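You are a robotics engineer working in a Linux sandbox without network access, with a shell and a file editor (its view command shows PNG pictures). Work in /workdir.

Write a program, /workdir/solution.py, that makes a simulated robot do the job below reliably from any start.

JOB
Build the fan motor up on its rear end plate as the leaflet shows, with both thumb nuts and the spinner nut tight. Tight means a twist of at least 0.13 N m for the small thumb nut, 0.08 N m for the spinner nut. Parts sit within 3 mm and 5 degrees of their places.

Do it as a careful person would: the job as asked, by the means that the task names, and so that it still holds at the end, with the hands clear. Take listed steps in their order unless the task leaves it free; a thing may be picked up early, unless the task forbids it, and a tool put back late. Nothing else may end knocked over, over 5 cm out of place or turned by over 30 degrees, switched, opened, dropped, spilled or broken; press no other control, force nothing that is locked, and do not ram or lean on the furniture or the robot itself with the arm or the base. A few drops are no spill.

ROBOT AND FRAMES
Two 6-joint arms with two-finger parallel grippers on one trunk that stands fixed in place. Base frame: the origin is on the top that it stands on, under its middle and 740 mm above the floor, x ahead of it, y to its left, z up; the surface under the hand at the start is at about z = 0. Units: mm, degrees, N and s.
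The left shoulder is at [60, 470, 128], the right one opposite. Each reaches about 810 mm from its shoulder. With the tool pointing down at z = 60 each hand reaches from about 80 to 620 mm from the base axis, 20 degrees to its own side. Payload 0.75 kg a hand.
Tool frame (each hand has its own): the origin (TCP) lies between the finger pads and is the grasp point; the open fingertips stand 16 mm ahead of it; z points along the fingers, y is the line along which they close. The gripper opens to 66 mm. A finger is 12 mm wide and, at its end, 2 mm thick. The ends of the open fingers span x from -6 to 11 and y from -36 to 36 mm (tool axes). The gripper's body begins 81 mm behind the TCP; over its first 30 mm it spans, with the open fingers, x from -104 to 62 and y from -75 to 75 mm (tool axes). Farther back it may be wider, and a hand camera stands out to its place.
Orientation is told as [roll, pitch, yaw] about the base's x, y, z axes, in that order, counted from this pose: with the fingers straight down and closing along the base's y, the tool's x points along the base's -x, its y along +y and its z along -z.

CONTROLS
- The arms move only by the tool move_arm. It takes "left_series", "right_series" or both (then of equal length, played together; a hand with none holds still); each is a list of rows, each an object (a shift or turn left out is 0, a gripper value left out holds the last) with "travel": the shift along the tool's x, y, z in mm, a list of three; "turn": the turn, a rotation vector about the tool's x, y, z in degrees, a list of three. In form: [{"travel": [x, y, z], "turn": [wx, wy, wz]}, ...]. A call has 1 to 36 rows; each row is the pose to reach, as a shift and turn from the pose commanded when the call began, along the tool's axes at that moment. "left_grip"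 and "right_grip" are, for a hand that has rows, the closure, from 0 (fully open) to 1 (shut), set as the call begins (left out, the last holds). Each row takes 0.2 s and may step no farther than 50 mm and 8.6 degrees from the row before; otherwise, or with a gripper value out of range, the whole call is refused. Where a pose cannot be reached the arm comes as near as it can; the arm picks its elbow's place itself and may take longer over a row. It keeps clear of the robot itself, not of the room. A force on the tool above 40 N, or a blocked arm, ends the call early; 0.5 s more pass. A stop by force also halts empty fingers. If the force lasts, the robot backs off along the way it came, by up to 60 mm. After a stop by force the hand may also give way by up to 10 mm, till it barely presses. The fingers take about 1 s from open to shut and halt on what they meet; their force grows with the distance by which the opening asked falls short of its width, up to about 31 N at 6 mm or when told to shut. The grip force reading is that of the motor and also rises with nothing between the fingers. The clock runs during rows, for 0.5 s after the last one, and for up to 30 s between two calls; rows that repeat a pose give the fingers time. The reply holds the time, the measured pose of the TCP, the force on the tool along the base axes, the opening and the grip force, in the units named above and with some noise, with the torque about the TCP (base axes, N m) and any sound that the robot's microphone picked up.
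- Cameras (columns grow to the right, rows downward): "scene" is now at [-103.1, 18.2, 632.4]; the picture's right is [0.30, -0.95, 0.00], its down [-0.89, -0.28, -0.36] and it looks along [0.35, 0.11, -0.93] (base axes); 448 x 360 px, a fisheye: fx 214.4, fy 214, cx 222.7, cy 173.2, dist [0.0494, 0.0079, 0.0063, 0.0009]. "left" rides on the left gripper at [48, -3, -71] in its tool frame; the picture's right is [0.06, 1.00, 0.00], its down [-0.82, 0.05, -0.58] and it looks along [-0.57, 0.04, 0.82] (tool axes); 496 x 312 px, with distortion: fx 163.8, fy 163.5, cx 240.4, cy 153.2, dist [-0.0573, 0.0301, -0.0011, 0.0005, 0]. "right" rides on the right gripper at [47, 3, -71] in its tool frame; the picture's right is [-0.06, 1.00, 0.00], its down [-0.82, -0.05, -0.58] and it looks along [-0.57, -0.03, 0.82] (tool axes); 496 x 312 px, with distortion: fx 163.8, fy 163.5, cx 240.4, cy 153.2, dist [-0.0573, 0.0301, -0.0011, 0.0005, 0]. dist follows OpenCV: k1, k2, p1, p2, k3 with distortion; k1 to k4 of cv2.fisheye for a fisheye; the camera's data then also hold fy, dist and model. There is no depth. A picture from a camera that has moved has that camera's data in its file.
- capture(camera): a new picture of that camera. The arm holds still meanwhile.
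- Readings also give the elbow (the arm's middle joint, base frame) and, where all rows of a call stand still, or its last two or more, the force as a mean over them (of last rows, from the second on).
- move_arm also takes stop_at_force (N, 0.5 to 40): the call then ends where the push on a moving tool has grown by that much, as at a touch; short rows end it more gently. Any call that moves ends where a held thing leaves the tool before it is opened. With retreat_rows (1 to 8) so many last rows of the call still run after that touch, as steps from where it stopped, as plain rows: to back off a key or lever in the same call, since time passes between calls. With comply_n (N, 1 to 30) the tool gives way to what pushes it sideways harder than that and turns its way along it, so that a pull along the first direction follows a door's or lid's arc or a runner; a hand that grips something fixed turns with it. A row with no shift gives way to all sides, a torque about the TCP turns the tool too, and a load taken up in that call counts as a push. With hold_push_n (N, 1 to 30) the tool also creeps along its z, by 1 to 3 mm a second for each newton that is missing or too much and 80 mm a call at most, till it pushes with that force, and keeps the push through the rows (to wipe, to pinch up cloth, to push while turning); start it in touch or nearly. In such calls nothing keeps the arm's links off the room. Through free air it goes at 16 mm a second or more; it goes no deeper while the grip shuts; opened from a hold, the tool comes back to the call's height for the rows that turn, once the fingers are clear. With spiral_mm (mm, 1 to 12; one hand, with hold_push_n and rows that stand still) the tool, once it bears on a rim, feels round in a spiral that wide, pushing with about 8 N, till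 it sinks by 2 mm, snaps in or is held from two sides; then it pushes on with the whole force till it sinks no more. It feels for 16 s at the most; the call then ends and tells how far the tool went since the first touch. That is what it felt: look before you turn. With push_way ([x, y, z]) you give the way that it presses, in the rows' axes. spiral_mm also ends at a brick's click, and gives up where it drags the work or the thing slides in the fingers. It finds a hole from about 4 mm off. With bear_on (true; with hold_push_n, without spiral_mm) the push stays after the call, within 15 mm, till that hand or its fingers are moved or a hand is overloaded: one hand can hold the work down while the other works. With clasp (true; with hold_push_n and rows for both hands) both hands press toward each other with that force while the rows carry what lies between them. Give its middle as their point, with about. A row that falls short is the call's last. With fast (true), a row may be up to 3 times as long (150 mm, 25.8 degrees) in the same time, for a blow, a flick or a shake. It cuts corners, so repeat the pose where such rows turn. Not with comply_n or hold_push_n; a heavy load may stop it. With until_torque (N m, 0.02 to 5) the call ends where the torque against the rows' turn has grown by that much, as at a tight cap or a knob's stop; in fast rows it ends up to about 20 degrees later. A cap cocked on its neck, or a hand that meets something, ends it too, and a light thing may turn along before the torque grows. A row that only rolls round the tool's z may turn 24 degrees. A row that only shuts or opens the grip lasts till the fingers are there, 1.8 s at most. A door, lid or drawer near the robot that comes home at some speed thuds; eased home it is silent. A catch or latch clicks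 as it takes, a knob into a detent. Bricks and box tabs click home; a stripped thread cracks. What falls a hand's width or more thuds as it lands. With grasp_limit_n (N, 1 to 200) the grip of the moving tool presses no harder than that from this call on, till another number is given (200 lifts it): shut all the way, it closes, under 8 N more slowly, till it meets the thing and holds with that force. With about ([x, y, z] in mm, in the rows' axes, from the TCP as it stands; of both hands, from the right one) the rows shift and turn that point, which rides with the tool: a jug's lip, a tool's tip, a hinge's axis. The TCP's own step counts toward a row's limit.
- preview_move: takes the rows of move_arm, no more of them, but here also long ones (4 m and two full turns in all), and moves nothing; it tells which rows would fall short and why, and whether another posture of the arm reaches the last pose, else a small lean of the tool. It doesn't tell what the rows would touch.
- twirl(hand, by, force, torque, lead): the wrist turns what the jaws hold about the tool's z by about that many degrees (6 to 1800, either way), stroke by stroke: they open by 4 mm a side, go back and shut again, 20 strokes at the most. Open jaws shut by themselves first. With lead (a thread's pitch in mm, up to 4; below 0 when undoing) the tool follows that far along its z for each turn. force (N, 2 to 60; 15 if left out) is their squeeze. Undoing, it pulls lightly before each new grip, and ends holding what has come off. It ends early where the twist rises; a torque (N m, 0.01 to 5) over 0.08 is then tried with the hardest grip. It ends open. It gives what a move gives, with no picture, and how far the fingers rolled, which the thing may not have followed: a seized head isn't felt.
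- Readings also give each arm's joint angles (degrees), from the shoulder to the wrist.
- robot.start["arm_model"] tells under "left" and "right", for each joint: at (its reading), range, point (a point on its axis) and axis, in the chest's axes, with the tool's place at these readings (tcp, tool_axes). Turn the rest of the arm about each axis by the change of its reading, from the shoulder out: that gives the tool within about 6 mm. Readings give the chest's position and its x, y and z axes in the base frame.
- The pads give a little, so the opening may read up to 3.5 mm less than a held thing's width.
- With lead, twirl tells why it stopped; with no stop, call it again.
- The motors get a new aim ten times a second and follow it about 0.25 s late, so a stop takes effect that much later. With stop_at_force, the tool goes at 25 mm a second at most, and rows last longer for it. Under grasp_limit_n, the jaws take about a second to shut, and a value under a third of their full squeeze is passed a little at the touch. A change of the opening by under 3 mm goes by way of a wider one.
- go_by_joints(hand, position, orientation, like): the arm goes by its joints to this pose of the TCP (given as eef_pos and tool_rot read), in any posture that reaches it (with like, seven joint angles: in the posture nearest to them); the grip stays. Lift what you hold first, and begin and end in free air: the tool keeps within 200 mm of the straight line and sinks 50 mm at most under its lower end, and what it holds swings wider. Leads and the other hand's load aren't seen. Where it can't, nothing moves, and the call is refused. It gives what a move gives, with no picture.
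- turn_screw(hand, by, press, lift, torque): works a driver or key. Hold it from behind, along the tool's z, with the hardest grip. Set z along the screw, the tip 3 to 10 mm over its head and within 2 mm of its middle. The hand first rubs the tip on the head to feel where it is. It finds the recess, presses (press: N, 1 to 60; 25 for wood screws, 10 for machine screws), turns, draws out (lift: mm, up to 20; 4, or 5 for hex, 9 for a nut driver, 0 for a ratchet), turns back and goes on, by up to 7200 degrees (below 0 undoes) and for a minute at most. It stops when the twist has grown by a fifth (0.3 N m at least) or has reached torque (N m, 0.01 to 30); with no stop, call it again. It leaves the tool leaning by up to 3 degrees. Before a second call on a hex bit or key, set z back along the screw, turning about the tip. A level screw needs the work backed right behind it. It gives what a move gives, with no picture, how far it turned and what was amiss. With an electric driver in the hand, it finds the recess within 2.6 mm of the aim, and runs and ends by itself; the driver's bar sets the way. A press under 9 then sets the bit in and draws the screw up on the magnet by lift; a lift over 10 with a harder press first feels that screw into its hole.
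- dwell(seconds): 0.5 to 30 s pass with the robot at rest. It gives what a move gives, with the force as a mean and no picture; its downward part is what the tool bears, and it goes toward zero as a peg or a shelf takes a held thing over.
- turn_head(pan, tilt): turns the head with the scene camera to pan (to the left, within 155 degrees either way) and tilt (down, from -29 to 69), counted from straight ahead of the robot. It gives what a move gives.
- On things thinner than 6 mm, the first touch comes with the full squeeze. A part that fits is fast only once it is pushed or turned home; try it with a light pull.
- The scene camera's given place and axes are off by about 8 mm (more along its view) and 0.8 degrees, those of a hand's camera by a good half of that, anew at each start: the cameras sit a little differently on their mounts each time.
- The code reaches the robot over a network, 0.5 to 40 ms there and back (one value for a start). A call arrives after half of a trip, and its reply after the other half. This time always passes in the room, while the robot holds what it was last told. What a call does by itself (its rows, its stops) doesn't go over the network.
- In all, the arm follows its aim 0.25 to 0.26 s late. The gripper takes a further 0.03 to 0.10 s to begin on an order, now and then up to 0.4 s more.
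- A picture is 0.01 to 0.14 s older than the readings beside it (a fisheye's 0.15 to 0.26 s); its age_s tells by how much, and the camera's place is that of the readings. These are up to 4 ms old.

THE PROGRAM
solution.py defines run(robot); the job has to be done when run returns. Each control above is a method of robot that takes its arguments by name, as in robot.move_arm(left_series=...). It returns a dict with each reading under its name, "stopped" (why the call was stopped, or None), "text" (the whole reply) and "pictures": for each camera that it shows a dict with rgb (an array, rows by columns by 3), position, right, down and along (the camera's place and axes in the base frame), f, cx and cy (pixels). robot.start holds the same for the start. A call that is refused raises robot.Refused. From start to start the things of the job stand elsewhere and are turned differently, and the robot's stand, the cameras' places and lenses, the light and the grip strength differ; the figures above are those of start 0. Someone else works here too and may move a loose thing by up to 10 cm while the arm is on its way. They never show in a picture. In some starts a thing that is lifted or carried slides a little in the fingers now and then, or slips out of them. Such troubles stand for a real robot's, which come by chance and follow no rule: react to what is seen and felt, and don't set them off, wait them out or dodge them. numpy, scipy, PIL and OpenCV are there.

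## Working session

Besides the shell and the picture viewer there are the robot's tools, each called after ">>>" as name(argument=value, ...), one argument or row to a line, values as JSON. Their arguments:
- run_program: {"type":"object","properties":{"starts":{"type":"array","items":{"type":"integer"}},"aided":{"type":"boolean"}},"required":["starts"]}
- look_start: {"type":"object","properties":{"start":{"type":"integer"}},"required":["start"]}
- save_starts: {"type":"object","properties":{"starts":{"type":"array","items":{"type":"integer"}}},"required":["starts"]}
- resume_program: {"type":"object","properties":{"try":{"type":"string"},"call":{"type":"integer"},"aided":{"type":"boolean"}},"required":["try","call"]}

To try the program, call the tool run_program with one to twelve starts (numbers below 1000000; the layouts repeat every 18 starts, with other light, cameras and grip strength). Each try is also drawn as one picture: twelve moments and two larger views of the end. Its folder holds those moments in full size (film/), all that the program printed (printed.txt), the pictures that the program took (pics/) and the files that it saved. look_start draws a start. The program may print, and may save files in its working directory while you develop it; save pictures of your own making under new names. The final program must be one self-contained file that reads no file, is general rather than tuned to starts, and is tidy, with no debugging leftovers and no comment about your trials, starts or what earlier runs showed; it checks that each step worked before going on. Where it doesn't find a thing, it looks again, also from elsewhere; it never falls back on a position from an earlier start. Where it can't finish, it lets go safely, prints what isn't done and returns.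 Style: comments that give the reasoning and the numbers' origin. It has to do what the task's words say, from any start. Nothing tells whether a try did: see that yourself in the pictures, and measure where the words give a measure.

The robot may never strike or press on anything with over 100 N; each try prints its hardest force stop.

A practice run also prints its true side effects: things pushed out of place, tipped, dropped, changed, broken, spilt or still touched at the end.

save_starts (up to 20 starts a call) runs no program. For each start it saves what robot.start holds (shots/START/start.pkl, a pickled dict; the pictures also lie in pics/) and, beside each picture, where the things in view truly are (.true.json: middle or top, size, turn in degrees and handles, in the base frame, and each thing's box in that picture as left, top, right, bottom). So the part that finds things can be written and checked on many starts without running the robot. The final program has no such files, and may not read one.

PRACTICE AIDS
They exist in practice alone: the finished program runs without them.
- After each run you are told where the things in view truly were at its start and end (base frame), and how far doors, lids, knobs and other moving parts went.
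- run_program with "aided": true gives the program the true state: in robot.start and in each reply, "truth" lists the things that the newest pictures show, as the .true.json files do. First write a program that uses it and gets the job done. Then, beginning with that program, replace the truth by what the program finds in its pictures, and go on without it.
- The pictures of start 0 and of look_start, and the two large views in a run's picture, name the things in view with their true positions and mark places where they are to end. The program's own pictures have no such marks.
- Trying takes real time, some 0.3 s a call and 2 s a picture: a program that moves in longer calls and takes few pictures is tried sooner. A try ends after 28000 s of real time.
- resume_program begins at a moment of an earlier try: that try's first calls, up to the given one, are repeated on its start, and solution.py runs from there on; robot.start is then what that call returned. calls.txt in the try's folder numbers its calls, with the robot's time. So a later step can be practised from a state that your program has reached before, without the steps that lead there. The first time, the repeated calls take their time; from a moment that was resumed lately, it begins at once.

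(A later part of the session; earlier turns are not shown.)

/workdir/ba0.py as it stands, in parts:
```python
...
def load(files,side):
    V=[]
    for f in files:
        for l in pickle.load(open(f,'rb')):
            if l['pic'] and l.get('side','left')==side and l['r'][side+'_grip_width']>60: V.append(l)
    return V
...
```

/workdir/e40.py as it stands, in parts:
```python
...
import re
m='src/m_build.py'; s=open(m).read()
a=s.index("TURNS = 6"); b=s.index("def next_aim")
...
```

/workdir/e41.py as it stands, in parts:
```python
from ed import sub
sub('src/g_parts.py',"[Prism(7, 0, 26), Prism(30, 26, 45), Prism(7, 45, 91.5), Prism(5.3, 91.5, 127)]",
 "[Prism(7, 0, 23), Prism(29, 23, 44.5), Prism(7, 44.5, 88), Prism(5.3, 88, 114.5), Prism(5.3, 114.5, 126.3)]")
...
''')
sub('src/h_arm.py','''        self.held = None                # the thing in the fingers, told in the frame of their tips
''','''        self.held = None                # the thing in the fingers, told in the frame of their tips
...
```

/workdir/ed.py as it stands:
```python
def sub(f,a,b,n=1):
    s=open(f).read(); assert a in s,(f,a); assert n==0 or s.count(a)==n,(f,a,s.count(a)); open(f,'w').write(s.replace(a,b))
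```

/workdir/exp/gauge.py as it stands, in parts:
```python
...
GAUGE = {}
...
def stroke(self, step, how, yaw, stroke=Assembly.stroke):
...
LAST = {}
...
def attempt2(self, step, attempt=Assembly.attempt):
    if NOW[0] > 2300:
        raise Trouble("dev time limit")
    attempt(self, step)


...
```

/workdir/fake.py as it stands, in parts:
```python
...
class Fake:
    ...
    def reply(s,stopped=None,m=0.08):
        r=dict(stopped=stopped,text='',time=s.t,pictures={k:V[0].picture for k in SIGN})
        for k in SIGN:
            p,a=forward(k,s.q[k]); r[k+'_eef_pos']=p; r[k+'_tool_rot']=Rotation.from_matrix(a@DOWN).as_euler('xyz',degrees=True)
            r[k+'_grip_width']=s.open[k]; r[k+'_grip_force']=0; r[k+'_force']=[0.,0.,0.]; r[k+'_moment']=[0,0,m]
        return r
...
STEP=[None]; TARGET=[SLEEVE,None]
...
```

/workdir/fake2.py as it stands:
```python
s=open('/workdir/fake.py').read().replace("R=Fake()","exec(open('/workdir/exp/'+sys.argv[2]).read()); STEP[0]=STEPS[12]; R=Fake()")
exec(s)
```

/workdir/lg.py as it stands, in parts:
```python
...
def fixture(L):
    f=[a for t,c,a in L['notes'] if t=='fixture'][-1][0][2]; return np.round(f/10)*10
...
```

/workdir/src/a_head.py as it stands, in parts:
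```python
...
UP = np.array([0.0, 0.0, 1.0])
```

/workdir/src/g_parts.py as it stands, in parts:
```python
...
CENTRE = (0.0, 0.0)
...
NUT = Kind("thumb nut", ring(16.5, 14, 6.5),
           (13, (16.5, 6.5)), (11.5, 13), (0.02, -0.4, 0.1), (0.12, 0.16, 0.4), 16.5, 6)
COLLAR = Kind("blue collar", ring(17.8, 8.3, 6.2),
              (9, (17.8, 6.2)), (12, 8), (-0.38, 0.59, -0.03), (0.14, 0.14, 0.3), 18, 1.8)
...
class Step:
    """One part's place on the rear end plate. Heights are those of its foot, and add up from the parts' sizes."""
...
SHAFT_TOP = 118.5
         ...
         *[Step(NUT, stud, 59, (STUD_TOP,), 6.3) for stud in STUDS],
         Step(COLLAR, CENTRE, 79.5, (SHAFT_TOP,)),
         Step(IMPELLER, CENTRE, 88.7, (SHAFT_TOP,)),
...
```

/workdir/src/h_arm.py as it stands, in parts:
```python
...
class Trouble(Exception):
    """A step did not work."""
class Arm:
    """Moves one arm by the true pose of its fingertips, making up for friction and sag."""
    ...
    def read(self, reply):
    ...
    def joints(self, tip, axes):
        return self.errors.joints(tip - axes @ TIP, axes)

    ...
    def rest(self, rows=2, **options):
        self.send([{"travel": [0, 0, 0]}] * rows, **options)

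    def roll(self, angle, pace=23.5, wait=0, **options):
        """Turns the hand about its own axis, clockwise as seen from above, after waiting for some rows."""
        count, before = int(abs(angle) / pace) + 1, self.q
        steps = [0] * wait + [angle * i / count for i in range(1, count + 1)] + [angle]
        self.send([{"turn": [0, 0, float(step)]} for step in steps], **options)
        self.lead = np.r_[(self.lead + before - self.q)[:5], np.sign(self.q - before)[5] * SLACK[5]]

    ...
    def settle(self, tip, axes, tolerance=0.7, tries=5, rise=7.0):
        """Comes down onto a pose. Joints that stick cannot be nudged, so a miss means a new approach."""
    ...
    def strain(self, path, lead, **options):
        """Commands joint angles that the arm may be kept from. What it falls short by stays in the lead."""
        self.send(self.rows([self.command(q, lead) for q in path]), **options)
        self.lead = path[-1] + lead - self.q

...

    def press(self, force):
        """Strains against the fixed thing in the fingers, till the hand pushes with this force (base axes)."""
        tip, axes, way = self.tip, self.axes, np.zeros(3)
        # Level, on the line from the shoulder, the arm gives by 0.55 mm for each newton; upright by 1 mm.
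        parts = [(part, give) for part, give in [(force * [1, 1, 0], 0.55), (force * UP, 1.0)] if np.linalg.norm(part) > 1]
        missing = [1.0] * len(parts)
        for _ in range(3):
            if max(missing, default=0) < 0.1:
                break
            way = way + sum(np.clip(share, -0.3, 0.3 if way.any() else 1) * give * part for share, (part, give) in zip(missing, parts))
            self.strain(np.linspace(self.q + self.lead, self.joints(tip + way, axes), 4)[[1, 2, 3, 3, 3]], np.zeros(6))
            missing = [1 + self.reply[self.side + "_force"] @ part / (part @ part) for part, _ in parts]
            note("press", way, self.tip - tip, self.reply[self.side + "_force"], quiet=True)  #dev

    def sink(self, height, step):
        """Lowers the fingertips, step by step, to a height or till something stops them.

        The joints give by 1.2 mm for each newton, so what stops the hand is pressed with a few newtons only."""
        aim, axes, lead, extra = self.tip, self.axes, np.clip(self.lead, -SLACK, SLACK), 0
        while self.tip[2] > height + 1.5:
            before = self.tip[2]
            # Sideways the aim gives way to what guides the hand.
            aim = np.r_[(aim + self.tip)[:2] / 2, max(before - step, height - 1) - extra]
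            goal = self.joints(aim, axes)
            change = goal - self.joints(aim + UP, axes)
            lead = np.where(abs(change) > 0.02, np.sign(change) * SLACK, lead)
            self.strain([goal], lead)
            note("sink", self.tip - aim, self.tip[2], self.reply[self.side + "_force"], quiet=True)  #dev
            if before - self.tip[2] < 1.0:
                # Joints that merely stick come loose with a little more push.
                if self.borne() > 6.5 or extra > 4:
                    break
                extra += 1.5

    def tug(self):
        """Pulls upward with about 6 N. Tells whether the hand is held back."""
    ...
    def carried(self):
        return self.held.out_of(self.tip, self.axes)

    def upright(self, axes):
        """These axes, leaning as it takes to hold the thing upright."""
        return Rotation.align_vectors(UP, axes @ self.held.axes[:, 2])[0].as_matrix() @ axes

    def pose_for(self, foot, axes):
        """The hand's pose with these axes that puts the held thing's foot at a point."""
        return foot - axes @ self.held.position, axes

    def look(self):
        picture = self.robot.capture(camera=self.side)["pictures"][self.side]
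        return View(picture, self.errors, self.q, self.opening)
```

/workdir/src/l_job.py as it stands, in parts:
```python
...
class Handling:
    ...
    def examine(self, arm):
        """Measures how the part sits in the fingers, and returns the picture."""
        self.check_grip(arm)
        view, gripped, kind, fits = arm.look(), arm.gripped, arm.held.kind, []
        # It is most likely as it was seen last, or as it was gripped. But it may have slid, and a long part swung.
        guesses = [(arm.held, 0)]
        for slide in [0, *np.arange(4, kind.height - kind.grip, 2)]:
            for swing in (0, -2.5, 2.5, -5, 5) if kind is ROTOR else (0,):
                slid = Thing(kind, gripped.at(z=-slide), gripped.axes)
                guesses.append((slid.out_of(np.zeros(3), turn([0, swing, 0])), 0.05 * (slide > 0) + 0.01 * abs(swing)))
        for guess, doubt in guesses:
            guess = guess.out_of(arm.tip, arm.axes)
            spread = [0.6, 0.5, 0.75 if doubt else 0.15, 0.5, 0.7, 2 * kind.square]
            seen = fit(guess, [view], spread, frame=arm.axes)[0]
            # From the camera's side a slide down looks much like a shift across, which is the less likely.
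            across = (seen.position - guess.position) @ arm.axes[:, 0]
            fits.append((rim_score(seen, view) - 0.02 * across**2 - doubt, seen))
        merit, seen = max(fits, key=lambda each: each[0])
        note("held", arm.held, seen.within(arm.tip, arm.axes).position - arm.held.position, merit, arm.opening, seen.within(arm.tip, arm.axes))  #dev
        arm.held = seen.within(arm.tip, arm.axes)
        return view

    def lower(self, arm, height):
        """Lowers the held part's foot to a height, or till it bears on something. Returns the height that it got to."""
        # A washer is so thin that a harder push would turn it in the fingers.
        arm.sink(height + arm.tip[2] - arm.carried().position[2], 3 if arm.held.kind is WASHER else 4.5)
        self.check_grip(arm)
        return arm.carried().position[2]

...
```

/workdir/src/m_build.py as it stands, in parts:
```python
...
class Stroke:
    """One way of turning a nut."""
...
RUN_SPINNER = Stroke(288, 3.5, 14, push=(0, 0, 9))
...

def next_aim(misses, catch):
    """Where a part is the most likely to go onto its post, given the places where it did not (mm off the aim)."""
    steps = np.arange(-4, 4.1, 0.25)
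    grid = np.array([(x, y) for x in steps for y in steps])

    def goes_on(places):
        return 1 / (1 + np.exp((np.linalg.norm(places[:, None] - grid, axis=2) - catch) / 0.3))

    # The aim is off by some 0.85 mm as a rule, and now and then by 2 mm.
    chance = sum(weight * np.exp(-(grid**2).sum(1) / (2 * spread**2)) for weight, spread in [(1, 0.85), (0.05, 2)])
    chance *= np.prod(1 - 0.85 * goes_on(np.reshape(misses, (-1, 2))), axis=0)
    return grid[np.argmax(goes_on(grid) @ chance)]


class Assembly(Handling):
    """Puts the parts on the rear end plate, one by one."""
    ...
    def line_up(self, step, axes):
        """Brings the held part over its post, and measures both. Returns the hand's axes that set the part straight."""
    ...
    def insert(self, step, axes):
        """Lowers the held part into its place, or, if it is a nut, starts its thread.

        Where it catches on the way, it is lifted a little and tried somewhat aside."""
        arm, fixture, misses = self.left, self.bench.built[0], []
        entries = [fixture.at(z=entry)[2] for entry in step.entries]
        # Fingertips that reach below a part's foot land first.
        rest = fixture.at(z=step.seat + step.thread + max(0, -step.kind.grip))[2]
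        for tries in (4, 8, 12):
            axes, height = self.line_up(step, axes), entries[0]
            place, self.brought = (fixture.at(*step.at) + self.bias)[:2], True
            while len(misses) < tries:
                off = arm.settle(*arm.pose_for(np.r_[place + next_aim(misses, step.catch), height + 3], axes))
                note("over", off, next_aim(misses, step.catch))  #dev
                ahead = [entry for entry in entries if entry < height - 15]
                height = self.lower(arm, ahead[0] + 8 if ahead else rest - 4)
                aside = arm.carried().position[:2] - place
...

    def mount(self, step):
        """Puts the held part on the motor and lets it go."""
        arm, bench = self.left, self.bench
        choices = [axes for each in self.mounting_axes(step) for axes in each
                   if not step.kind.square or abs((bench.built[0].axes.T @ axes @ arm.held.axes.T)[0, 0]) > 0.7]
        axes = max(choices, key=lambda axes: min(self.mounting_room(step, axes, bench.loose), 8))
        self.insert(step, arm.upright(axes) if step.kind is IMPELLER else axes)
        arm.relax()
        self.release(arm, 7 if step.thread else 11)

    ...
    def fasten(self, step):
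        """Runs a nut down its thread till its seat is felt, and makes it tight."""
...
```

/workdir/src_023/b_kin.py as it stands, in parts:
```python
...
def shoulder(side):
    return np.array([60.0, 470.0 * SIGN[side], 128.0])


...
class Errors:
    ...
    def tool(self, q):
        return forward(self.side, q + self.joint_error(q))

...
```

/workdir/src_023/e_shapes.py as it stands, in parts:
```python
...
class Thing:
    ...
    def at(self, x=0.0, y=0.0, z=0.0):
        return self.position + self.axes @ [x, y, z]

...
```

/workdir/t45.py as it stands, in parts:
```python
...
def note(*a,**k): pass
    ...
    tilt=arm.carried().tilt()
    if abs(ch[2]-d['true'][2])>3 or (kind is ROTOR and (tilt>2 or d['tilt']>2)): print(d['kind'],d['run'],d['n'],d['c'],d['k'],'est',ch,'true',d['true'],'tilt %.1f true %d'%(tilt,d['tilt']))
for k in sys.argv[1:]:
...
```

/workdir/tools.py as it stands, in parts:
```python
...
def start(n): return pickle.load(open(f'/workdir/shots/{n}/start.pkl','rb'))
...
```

```bash
cd /workdir && cp -r src src_bak_1730 && cat > e42.py <<'E'
from ed import sub
import re
s=open('src/h_arm.py').read()
a=s.index('    def press(self, force):'); b=s.index('    def sink(self, height, step):')
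s=s[:a]+'''    def press(self, force):
        """Strains against the fixed thing in the fingers, till the hand pushes with this force (base axes)."""
        tip, axes, way, missing = self.tip, self.axes, np.zeros(3), force
        directions = [part / np.linalg.norm(part) for part in (force * [1, 1, 0], force * UP) if np.linalg.norm(part) > 1]
        for _ in range(6):
            # For each newton the arm gives by 0.42 mm or more on the line from the shoulder, and by 0.9 mm upright.
            way = way + missing * [0.42, 0.42, 0.9]
            self.strain(np.linspace(self.q + self.lead, self.joints(tip + way, axes), 4)[[1, 2, 3, 3, 3]], np.zeros(6))
            note("press", way, self.tip - tip, self.reply[self.side + "_force"], quiet=True)  #dev
            if np.linalg.norm(self.tip - tip) > 18:
                raise Trouble("what the hand pushed on gave way")
            missing = sum((force + self.reply[self.side + "_force"]) @ direction * direction for direction in directions)
            if np.linalg.norm(missing) < 2.5:
                break

'''+s[b:]
open('src/h_arm.py','w').write(s)

sub('src/m_build.py','''def next_aim(misses, catch):
    """Where a part is the most likely to go onto its post, given the places where it did not (mm off the aim)."""''',
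'''def next_aim(misses, catch):
    """Where a part is the most likely to go onto its post (mm off its place).

    Each miss is a pair of such places: where it came down, and where it stopped."""''')
sub('src/m_build.py','''    chance *= np.prod(1 - 0.85 * goes_on(np.reshape(misses, (-1, 2))), axis=0)
''','''    for miss in misses:
        chance *= 1 - 0.85 * goes_on(miss).max(0)
''')
s=open('src/m_build.py').read()
a=s.index('        for tries in (4, 8, 12):'); b=s.index('    def mount(self, step):')
s=s[:a]+'''        for tries in (4, 8, 12, 16, 20):
            axes, height = self.line_up(step, axes), entries[0]
            place, self.brought = (fixture.at(*step.at) + self.bias)[:2], True
            # A slide in the fingers is not seen for certain, so the hand goes low enough for a part that has not slid.
            slid = max(0, (arm.held.position - arm.gripped.position)[2])
            while len(misses) < tries:
                off = arm.settle(*arm.pose_for(np.r_[place + next_aim(misses, step.catch), height + 3], axes))
                note("over", off, next_aim(misses, step.catch))  #dev
                ahead, over = [entry for entry in entries if entry < height - 15], arm.carried().position[:2]
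                height = self.lower(arm, ahead[0] + 8 if ahead else rest - 4 - slid)
                note("low", height - rest, arm.carried().position[:2] - place, arm.look() and "")  #dev
                if ahead and height < ahead[0] + 11:
                    height = ahead[0]
                    continue
                miss = np.array([over, arm.carried().position[:2]]) - place
                if step.thread and height < rest + 6:
                    arm.roll(60)
                    if arm.tug():
                        return
                    height = max(height, entries[0])
                # Heights are known to about 1 mm.
                elif height < rest + min(2.3 + 0.2 * len(misses), step.slack):
                    return
                misses.append(miss)
        raise Trouble(f"the {step.kind.name} would not go into its place")

'''+s[b:]
open('src/m_build.py','w').write(s)
sub('src/g_parts.py','''         Step(COLLAR, CENTRE, 79.5, (SHAFT_TOP,)),''','''         Step(COLLAR, CENTRE, 79.5, (SHAFT_TOP,), catch=0.9),''')
E
PYTHONPATH=/workdir python e42.py && cat ed.py && grep -n "gripped" src/*.py; sed -n 1,60p fake.py
```

```text
def sub(f,a,b,n=1):
    s=open(f).read(); assert a in s,(f,a); assert n==0 or s.count(a)==n,(f,a,s.count(a)); open(f,'w').write(s.replace(a,b))
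src/g_parts.py:14:    width: float = 0.0      # where it is gripped
src/h_arm.py:21:        self.gripped = None             # the same, as it was when they closed on it
src/l_job.py:157:            # It is too thin to be gripped above its rail, so the fingers go down on either side of that.
src/l_job.py:193:        # A plate that lies on other parts is gripped higher, so that they stay behind.
src/l_job.py:214:        arm.gripped = arm.held
src/l_job.py:227:        view, gripped, kind, fits = arm.look(), arm.gripped, arm.held.kind, []
src/l_job.py:228:        # It is most likely as it was seen last, or as it was gripped. But it may have slid, and a long part swung.
src/l_job.py:232:                slid = Thing(kind, gripped.at(z=-slide), gripped.axes)
src/m_build.py:93:        """Gets a part into the left hand, gripped from straight above."""
src/m_build.py:102:        raise Trouble(f"the {kind.name} cannot be gripped from above")
src/m_build.py:132:            slid = max(0, (arm.held.position - arm.gripped.position)[2])
"""Kinematic stand-in for the robot: tests control flow and planning."""
import os,sys
exec(open('/workdir/dev.py').read())
n=int(sys.argv[1]); os.makedirs(f'/tmp/fake{n}',exist_ok=True); os.chdir(f'/tmp/fake{n}')
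exec(open('/workdir/exp/log.py').read())
V,ERR,PTS=survey(n)
cache=f'/workdir/exp/fk{n}.pkl'
if not os.path.exists(cache):
    found=find(Patch(V,*TABLE),[FIXTURE]+[s.kind for s in STEPS],{},[],[])
    pickle.dump([(t.kind.name,t.position,t.axes,m) for t,m in found.items()],open(cache,'wb'))
BY={k.name:k for k in KINDS}
FOUND={Thing(BY[k],p,a):m for k,p,a,m in pickle.load(open(cache,'rb'))}
class Refused(Exception): pass
class Fake:
    Refused=Refused
    def __init__(s):
        st=start(n); s.cmd={}; s.open={'left':66.,'right':66.}; s.t=0; s.q={}; s.worst={}; s.odd={}; s.turned=0
        for k in SIGN:
            r=st[k+'_tool_rot']; s.cmd[k]=(np.array(st[k+'_eef_pos']),tool_axes(r[2],r[1],r[0])); s.q[k]=inverse(k,*s.cmd[k])
        s.start=s.reply()
    def reply(s,stopped=None,m=0.08):
        r=dict(stopped=stopped,text='',time=s.t,pictures={k:V[0].picture for k in SIGN})
        for k in SIGN:
            p,a=forward(k,s.q[k]); r[k+'_eef_pos']=p; r[k+'_tool_rot']=Rotation.from_matrix(a@DOWN).as_euler('xyz',degrees=True)
            r[k+'_grip_width']=s.open[k]; r[k+'_grip_force']=0; r[k+'_force']=[0.,0.,0.]; r[k+'_moment']=[0,0,m]
        return r
    def capture(s,camera): return s.reply()
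    def to(s,k,p,a):
        q=inverse(k,p,a); q=q+np.array([0,.45,.45,0,0,0])*gravity(k,q)
        if abs(q[5])>175 or q[4]>128 or q[2]<12: print('LIMIT',k,q,LOG['notes'][-1][0])
        s.q[k]=np.clip(s.q[k],q-SLACK,q+SLACK)
        if k=='left' and np.prod(np.sin(np.radians(q[:2])))<-.23 or q[2]>149: s.odd[k,LOG['notes'][-1][0] if LOG['notes'] else '']=q.round()
        arm=JOB.arms[k]; p,a=arm.errors.tool(s.q[k]); tip=p+a@TIP; lift=-tip[2]
        if arm.held and s.open[k]<arm.held.kind.width:
            h=arm.held.out_of(tip,a); st=STEP[0]; on=np.linalg.norm((h.position-JOB.bench.built[0].position)[:2])<40 and h.kind is st.kind
            floor=(JOB.bench.built[0].position[2]+st.seat+st.thread if on else min(h.kind.feet))+max(0,-h.kind.grip)
            lift=floor-h.position[2]
            if on and s.turned>30: s.q[k]=arm.joints(tip+lift*UP,a)
        if lift>0: s.q[k]=arm.joints(tip+lift*UP,a)
    def move_arm(s,**o):
        k='left' if 'left_series' in o else 'right'; rows=o[k+'_series']; arm=JOB.arms[k]; p0,a0=s.cmd[k]; last=np.zeros(6); stopped=None; m=.08
        if not 0<len(rows)<=36: raise Refused('rows %d'%len(rows))
        if k+'_grip' in o:
            w=66*(1-o[k+'_grip']); s.open[k]=w
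            if not(k=='right' and STEP[0] and STEP[0].kind is SPINNER and JOB.brought): s.open[k]=max(w,TARGET[0].width-.5)
        things=[t for t in JOB.bench.things() if t is not TARGET[1]]; cloud=np.vstack([OWN_PARTS,JOB.bench.tall]+[t.cloud() for t in things])
        for r in rows:
            row=np.r_[r.get('travel',[0,0,0]),r.get('turn',[0,0,0])]; d=turn_between(turn(last[3:]),turn(row[3:]))
            if np.linalg.norm(row[:3]-last[:3])>50 or np.linalg.norm(d)>(24 if not row[:5].any() else 8.6): raise Refused('step %s %s'%(row,last))
            last=row; s.cmd[k]=(p0+a0@row[:3],a0@turn(row[3:])); s.to(k,*s.cmd[k]); s.t+=.2
            p,a=arm.errors.tool(s.q[k]); c=clearance(p+a@TIP,a,s.open[k],cloud)
            if c<0:
                key=(STEP[0].kind.name if STEP[0] else '',[x[0] for x in LOG['notes']][-1] if LOG['notes'] else '',k); s.worst[key]=min(s.worst.get(key,9),round(float(c),1))
        s.t+=.5
        if STEP[0] and STEP[0].thread and last[5]>0 and not last[:5].any() and s.open[k]<STEP[0].kind.width:
            s.turned+=last[5]; stopped='the torque grew' if s.turned>2170 and o.get('until_torque',1)<.1 else None
        return s.reply(stopped,m)
STEP=[None]; TARGET=[SLEEVE,None]
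def fit(t,*a,**k): return t,.6
def search(t,*a,**k): return t,.6
```

```bash
cd /workdir && sed -i 's/0.05 \* (slide > 0) + 0.01/0.08 * (slide > 0) + 0.01/' src/l_job.py && sed -i "s/'tilt %.1f true %d'%(tilt,d\['tilt'\]))/'tilt %.1f true %d'%(tilt,d['tilt']),'foot',arm.held.position-arm.gripped.position)/" t45.py && (python t45.py rotor > /tmp/o1.txt 2>&1 & python t45.py "thumb nut" "spinner nut" "blue collar" sleeve "red spacer" impeller stator > /tmp/o2.txt 2>&1; wait); cut -c1-170 /tmp/o1.txt /tmp/o2.txt
```

```text
rotor 26 0 347 0 est [-0.2  -0.62 -0.69] true [-1.19 -2.7   0.02] tilt 2.2 true 1 foot [-2.58 -0.65 -0.75]
rotor 26 0 349 1 est [ 0.08 -0.79 -0.71] true [ 2.58 -0.94 -1.5 ] tilt 2.5 true 1 foot [-2.06 -0.9  -0.76]
rotor 26 0 372 0 est [-0.75  0.2   0.03] true [ 1.19 -0.05  0.09] tilt 2.7 true 1 foot [-3.67  0.23 -0.05]
rotor 26 6 393 0 est [-0.67  0.67 26.42] true [ 0.53  3.55 21.14] tilt 1.2 true 1 foot [ 0.02  0.33 26.41]
rotor 26 6 395 1 est [-0.34  0.36 26.37] true [-1.31  1.3  23.29] tilt 1.4 true 1 foot [ 0.79 -0.2  26.36]
rotor 26 6 424 2 est [ 0.05  0.15 26.34] true [-1.42  1.35 22.98] tilt 2.0 true 1 foot [ 1.31 -0.78 26.33]
rotor 26 6 453 3 est [-1.87  0.26 26.44] true [-2.8   1.26 23.16] tilt 2.1 true 3 foot [-4.88 -0.61 26.36]
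rotor 26 6 487 4 est [ 5.43  0.32 31.49] true [ 5.76  1.85 21.89] tilt 5.7 true 7 foot [10.1  -0.22 31.32]
rotor 27 2 397 0 est [-0.73 -0.04  5.97] true [-0.57  2.53 -0.35] tilt 1.5 true 0 foot [0.25 0.05 5.97]
rotor 28 13 364 0 est [-0.51  0.58  3.62] true [ 1.06 -1.49 -0.14] tilt 1.1 true 0 foot [0.24 1.06 3.62]
rotor 28 13 366 1 est [-0.33  0.26  3.66] true [-0.92 -2.59  0.16] tilt 0.8 true 0 foot [0.49 0.34 3.66]
rotor 29 17 381 0 est [-1.22  0.63  6.68] true [-8.49  1.25  0.48] tilt 0.6 true 1 foot [-0.79  0.08  6.67]
rotor 29 8 295 2 est [ 1.24 -0.08 -0.88] true [ 2.27 -2.45  0.15] tilt 1.2 true 5 foot [ 3.96 -0.44 -0.93]
rotor 29 8 324 3 est [ 3.36  0.22 -0.24] true [ 1.64 -2.2   0.28] tilt 3.6 true 4 foot [ 8.64  0.11 -0.46]
rotor 29 8 346 4 est [ 3.3   0.05 -0.29] true [ 1.84 -0.87  1.74] tilt 3.4 true 4 foot [ 8.19 -0.27 -0.47]
rotor 84 std new [3.12 3.06 1.84] old [3.33 3.12 6.22] mean [-0.17  0.43  0.4  -0.36  0.29 -0.49] cpu 0.8
impeller 26 2 1198 1 est [ 0.74 -0.15 -0.41] true [-5.18 -3.45 -5.19] tilt 0.8 true 1 foot [ 0.95 -0.14 -0.28]
stator 27 12 245 1 est [0.19 0.42 0.2 ] true [9.3  4.25 4.55] tilt 0.4 true 1 foot [0.12 0.43 0.17]
sleeve 27 12 460 1 est [0.22 0.32 0.05] true [9.06 4.01 4.35] tilt 0.4 true 0 foot [0.26 0.28 0.06]
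impeller 27 2 764 0 est [ 1.16 -0.16 -0.34] true [ 2.8  -1.25  2.99] tilt 1.5 true 1 foot [ 1.31 -0.15 -0.25]
impeller 27 2 767 1 est [ 1.09 -0.2  -0.51] true [-5.48 -2.42 -3.68] tilt 0.3 true 1 foot [ 1.34 -0.19 -0.36]
impeller 28 17 1119 1 est [ 0.34 -0.49 -0.05] true [ 3.18 -7.36 -3.41] tilt 0.6 true 1 foot [ 0.29 -0.46 -0.05]
impeller 28 2 1215 1 est [ 1.31  0.04 -0.44] true [-5.14 -2.32 -4.59] tilt 1.0 true 0 foot [ 1.51  0.04 -0.32]
thumb nut 29 11 853 0 est [-0.1  -1.01 -0.01] true [8.63 6.12 3.74] tilt 0.5 true 0 foot [-0.1  -1.   -0.01]
blue collar 29 11 1053 1 est [0.32 0.54 0.05] true [ 7.68 -7.03 -3.24] tilt 0.7 true 1 foot [0.4  0.55 0.01]
spinner nut 29 11 1320 2 est [1.45 1.16 0.22] true [10.42  2.49  5.09] tilt 0.9 true 1 foot [1.12 1.09 0.21]
stator 29 12 297 1 est [0.35 0.64 0.55] true [9.67 4.53 4.76] tilt 0.5 true 1 foot [0.28 0.63 0.52]
sleeve 29 12 509 1 est [ 1.15 -0.27  0.  ] true [8.94 3.72 4.61] tilt 1.4 true 1 foot [ 1.24 -0.24  0.04]
stator 29 17 309 0 est [ 0.92  0.12 -0.38] true [-8.46  3.76 -5.42] tilt 2.3 true 0 foot [ 1.64 -0.03 -0.09]
red spacer 29 17 435 0 est [0.64 0.32 0.02] true [-7.92  0.59  3.4 ] tilt 0.9 true 1 foot [0.57 0.32 0.02]
impeller 29 2 1128 1 est [ 0.14 -0.21 -0.26] true [-5.41 -2.87 -6.56] tilt 0.3 true 1 foot [ 0.3  -0.21 -0.17]
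thumb nut 113 std new [3.48 3.08 0.71] old [3.47 3.1  1.26] mean [-0.75  0.95  0.04 -0.7   0.94  0.2 ] cpu 0.2
spinner nut 91 std new [3.73 3.44 0.83] old [3.62 3.44 0.85] mean [-1.51  0.09 -0.14 -1.51  0.09 -0.14] cpu 0.2
blue collar 66 std new [3.25 2.81 0.76] old [3.25 2.81 0.75] mean [-0.8   1.13  0.5  -0.82  1.13  0.54] cpu 0.2
sleeve 227 std new [4.08 2.98 0.78] old [4.09 2.98 1.02] mean [-0.34  0.78 -0.18 -0.41  0.78 -0.03] cpu 0.2
red spacer 51 std new [3.91 3.27 0.86] old [3.92 3.27 0.97] mean [-0.37  0.54 -0.11 -0.42  0.55 -0.04] cpu 0.2
impeller 87 std new [3.63 3.37 1.41] old [3.63 3.37 1.41] mean [0.04 1.18 0.15 0.07 1.19 0.11] cpu 0.2
stator 64 std new [4.02 3.57 1.24] old [4.   3.52 1.45] mean [-0.51  1.9   0.74 -0.48  1.88  0.8 ] cpu 0.2
```

```bash
cd /workdir && cat > exp/spin.py <<'E'
PACE = [2.5]


def twist2(self, angle, limit):
    force, q, tip, m0 = self.reply["left_force"], self.q, self.tip, self.reply["left_moment"][2]
    reached = False
    try:
        self.roll(angle, **({"pace": PACE[0], "until_torque": limit} if limit else {"pace": 21}))
    except Trouble as stop:
        reached = "torque grew" in str(stop)
    LAST.update(force=np.array(force), rolled=abs(self.q - q)[5], moment=self.reply["left_moment"][2], after=np.array(self.reply["left_force"]), m0=m0,
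                grip=self.reply["left_grip_force"], opening=self.opening, stop=bool(self.reply["stopped"]), moved=self.tip - tip, pace=PACE[0], name=NAME[0])
    return reached


NAME = [""]


def fasten3(self, step, fasten=Assembly.fasten):
    if step.kind is NUT:
        return fasten(self, step)
    x, y, _ = self.bench.built[0].position - shoulder("left")
    out = np.degrees(np.arctan2(y, x))

    def Y(limit, side=28, down=10, sweep=24, pace=2.5):
        PACE[0], NAME[0] = pace, "Y%d/%d" % (side, down)
        try:
            return self.stroke(step, Stroke(sweep, 3.5, 14, push=(0, side, down), limit=limit), out + 90)
        except Trouble as t:
            note("TROUBLE", "Y " + str(t)[:60])

    def W(limit, side=28, down=8, sweep=24, pace=2.5, aside=9.5):
        PACE[0], NAME[0] = pace, "W%d/%d/%.1f" % (side, down, aside)
        try:
            return self.stroke(step, Stroke(sweep, 3.5, 14, aside=aside, push=(-side, 0, down), limit=limit), out)
        except Trouble as t:
            note("TROUBLE", "W " + str(t)[:60])
    try:
        for k in range(6):
            self.stroke(step, RUN_SPINNER, out)
        Y(0.025), Y(0.04), W(0.025), W(0.04)
        for k in range(6):
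            NAME[0] = "run"
            self.stroke(step, RUN_SPINNER, out)
            if GAUGE[step]["left"] < 40 if "truth" in self.left.reply else k >= 2:
                break
        if int(self.left.robot.start["left_eef_pos"][0] * 10) % 2:
            for limit in (0.05, 0.07, 0.09, 0.11):
                Y(limit)
            for limit in (0.09, 0.11, 0.13):
                W(limit)
        else:
            for limit in (0.05, 0.07, 0.09, 0.11, 0.13):
                W(limit)
            Y(0.09), Y(0.11)
        for limit in (0.11, 0.13, 0.15):
            W(limit, 33, 8)
        W(0.3, 33, 8, pace=8)
        W(0.3, 33, 8, pace=23)
        Y(0.3, 32, 8, sweep=46, pace=23)
    finally:
        PACE[0] = 2.5
        self.left.rest(2, opening=step.kind.width + 14)


Assembly.fasten, Arm.twist = fasten3, twist2
E
cat mk.py; python mk.py exp/gauge.py exp/spin.py; cat exp/gauge.py exp/spin.py > exp/both.py; (python fake2.py 2 both.py 2>&1 | tail -12) & (python fake.py 0 2>&1 | tail -8); wait; python - <<'E'
import pickle
for n in range(18):
    try:
        s=pickle.load(open(f'/workdir/shots/{n}/start.pkl','rb')); print(n,int(s['left_eef_pos'][0]*10)%2,end='; ')
    except Exception as e: print(n,e)
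E
```

```text
import sys,glob
# usage: mk.py [--final] extra.py ...  -> solution.py = src/* + extras
s=''.join(open(f).read() for f in sorted(glob.glob('/workdir/src/*.py')))
if '--final' in sys.argv: s=''.join(l for l in s.splitlines(True) if not l.rstrip().endswith('#dev'))
else:
    for f in ['/workdir/exp/log.py']+sys.argv[1:]: s+='\n\n'+open(f).read()
open('/workdir/solution.py','w').write(s); compile(s,'solution.py','exec')
Trying again, as what the hand pushed on gave way.
Trying again, as what the hand pushed on gave way.
Trying again, as what the hand pushed on gave way.
Trying again, as what the hand pushed on gave way.
Trying again, as what the hand pushed on gave way.
Trying again, as what the hand pushed on gave way.
Stopped, as the thumb nut could not be fitted. Not done: thumb nut, thumb nut, blue collar, impeller, spinner nut
0 time 1813 calls 1339 cpu 28 near: {('bearing', 'seen', 'left'): -0.9, ('thumb nut', 'tug', 'left'): -0.8, ('thumb nut', 'press', 'left'): -1.2, ('thumb nut', 'inspect', 'left'): -0.7} odd: {}
Trying again, as what the hand pushed on gave way.
Trying again, as what the hand pushed on gave way.
Trying again, as what the hand pushed on gave way.
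Trying again, as what the hand pushed on gave way.
Trying again, as what the hand pushed on gave way.
Trying again, as what the hand pushed on gave way.
Stopped, as the thumb nut could not be fitted. Not done: thumb nut, thumb nut, blue collar, impeller, spinner nut
2 time 1789 calls 1314 cpu 31 near: {('sleeve', 'seen', 'left'): -0.4, ('stator', 'seen', 'left'): -2.9, ('thumb nut', 'tug', 'left'): -0.7, ('thumb nut', 'press', 'left'): -0.2, ('thumb nut', 'inspect', 'left'): -0.7, ('thumb nut', 'S', 'left'): -1.2} odd: {}
0 1; 1 1; 2 1; 3 1; 4 0; 5 0; 6 0; 7 1; 8 1; 9 0; 10 0; 11 0; 12 0; 13 1; 14 0; 15 1; 16 0; 17 0; 
```

```bash
cd /workdir && python - <<'E'
from ed import sub
sub('fake.py',"        return s.reply(stopped,m)\n","""        r=s.reply(stopped,m); p,a=arm.errors.tool(s.q[k])
        if o.get(k+'_grip')==1: s.at=p
        if STEP[0] and STEP[0].thread and arm.held is None and s.open[k]<STEP[0].kind.width and k=='left': r[k+'_force']=(s.at-p)*[2.4,2.4,1.1]
        return r
""")
E
(python fake2.py 2 both.py 2>&1 | tail -12) & (python fake.py 0 2>&1 | tail -8); wait; tail -22 /tmp/fake2/log.txt | cut -c1-150
```

```text
0 time 1371 calls 1092 cpu 25 near: {('bearing', 'seen', 'left'): -0.9, ('thumb nut', 'tug', 'left'): -0.8, ('spinner nut', 'tug', 'left'): -0.7, ('spinner nut', 'press', 'left'): -2.4} odd: {}
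2 time 1630 calls 1269 cpu 32 near: {('sleeve', 'seen', 'left'): -0.4, ('stator', 'seen', 'left'): -2.9, ('thumb nut', 'tug', 'left'): -0.7, ('spinner nut', 'tug', 'left'): -1.2, ('spinner nut', 'press', 'left'): -2.9, ('spinner nut', 'S', 'left'): -2.2} odd: {}
.1210 1556s press [  6.4  -11.3   -9.68] [ 5.32 -9.45 -7.22] [-12.76  22.7    7.95]
1214 1561s S 0.13 nan nan False force:[-12.76  22.7    7.95] rolled:23.73 moment:0.08 after:[-12.76  22.7    7.95] m0:0.08 grip:0 opening:23.00 stop:F
.1217 1565s press [  6.83 -12.06  -7.2 ] [  6.17 -10.97  -4.71] [-14.74  26.2    5.16]
.1218 1566s press [  7.44 -13.13  -9.75] [  6.34 -11.27  -7.22] [-15.21  27.05   7.94]
1222 1572s S 0.11 nan nan False force:[-15.21  27.05   7.94] rolled:23.74 moment:0.08 after:[-15.21  27.05   7.94] m0:0.08 grip:0 opening:23.00 stop:F
.1225 1575s press [  6.83 -12.06  -7.2 ] [  6.16 -10.95  -4.68] [-14.71  26.16   5.13]
.1226 1577s press [  7.45 -13.15  -9.78] [  6.34 -11.27  -7.22] [-15.21  27.05   7.94]
1230 1582s S 0.13 nan nan False force:[-15.21  27.05   7.94] rolled:23.74 moment:0.08 after:[-15.21  27.05   7.94] m0:0.08 grip:0 opening:23.00 stop:F
.1233 1586s press [  6.83 -12.06  -7.2 ] [  6.16 -10.95  -4.67] [-14.7   26.14   5.12]
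.1234 1588s press [  7.46 -13.16  -9.79] [  6.34 -11.27  -7.22] [-15.21  27.06   7.94]
1238 1593s S 0.15 nan nan False force:[-15.21  27.06   7.94] rolled:23.74 moment:0.08 after:[-15.21  27.06   7.94] m0:0.08 grip:0 opening:23.00 stop:F
.1241 1597s press [  6.83 -12.06  -7.2 ] [  6.15 -10.94  -4.66] [-14.69  26.13   5.11]
.1242 1598s press [  7.46 -13.16  -9.8 ] [  6.34 -11.27  -7.22] [-15.21  27.06   7.94]
1246 1602s S 0.30 nan nan False force:[-15.21  27.06   7.94] rolled:23.74 moment:0.08 after:[-15.21  27.06   7.94] m0:0.08 grip:0 opening:23.00 stop:F
.1249 1606s press [  6.83 -12.06  -7.2 ] [  6.15 -10.94  -4.66] [-14.69  26.12   5.11]
.1250 1608s press [  7.46 -13.17  -9.8 ] [  6.34 -11.27  -7.22] [-15.21  27.06   7.94]
1254 1611s S 0.30 nan nan False force:[-15.21  27.06   7.94] rolled:23.74 moment:0.08 after:[-15.21  27.06   7.94] m0:0.08 grip:0 opening:23.00 stop:F
.1258 1618s press [-6.63 11.69 -7.2 ] [-5.94 10.43 -9.55] [ 14.18 -24.91  10.51]
.1259 1619s press [-7.32 12.91 -4.94] [-6.23 10.94 -7.3 ] [ 14.94 -26.24   8.03]
1263 1623s S 0.30 nan nan False force:[ 14.94 -26.24   8.03] rolled:45.73 moment:0.08 after:[ 14.94 -26.24   8.03] m0:0.08 grip:0 opening:23.00 stop:F
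1267 1626s inspect spinner nut [0. 0. 0.] 0.00 0.60 0.60 1.00
1268 1630s END 17
```

```bash
cd /workdir && sed -i 's/NOW\[0\] > 2300/NOW[0] > 2100/' exp/gauge.py && python mk.py exp/gauge.py exp/spin.py
```

```text
(no output)
```

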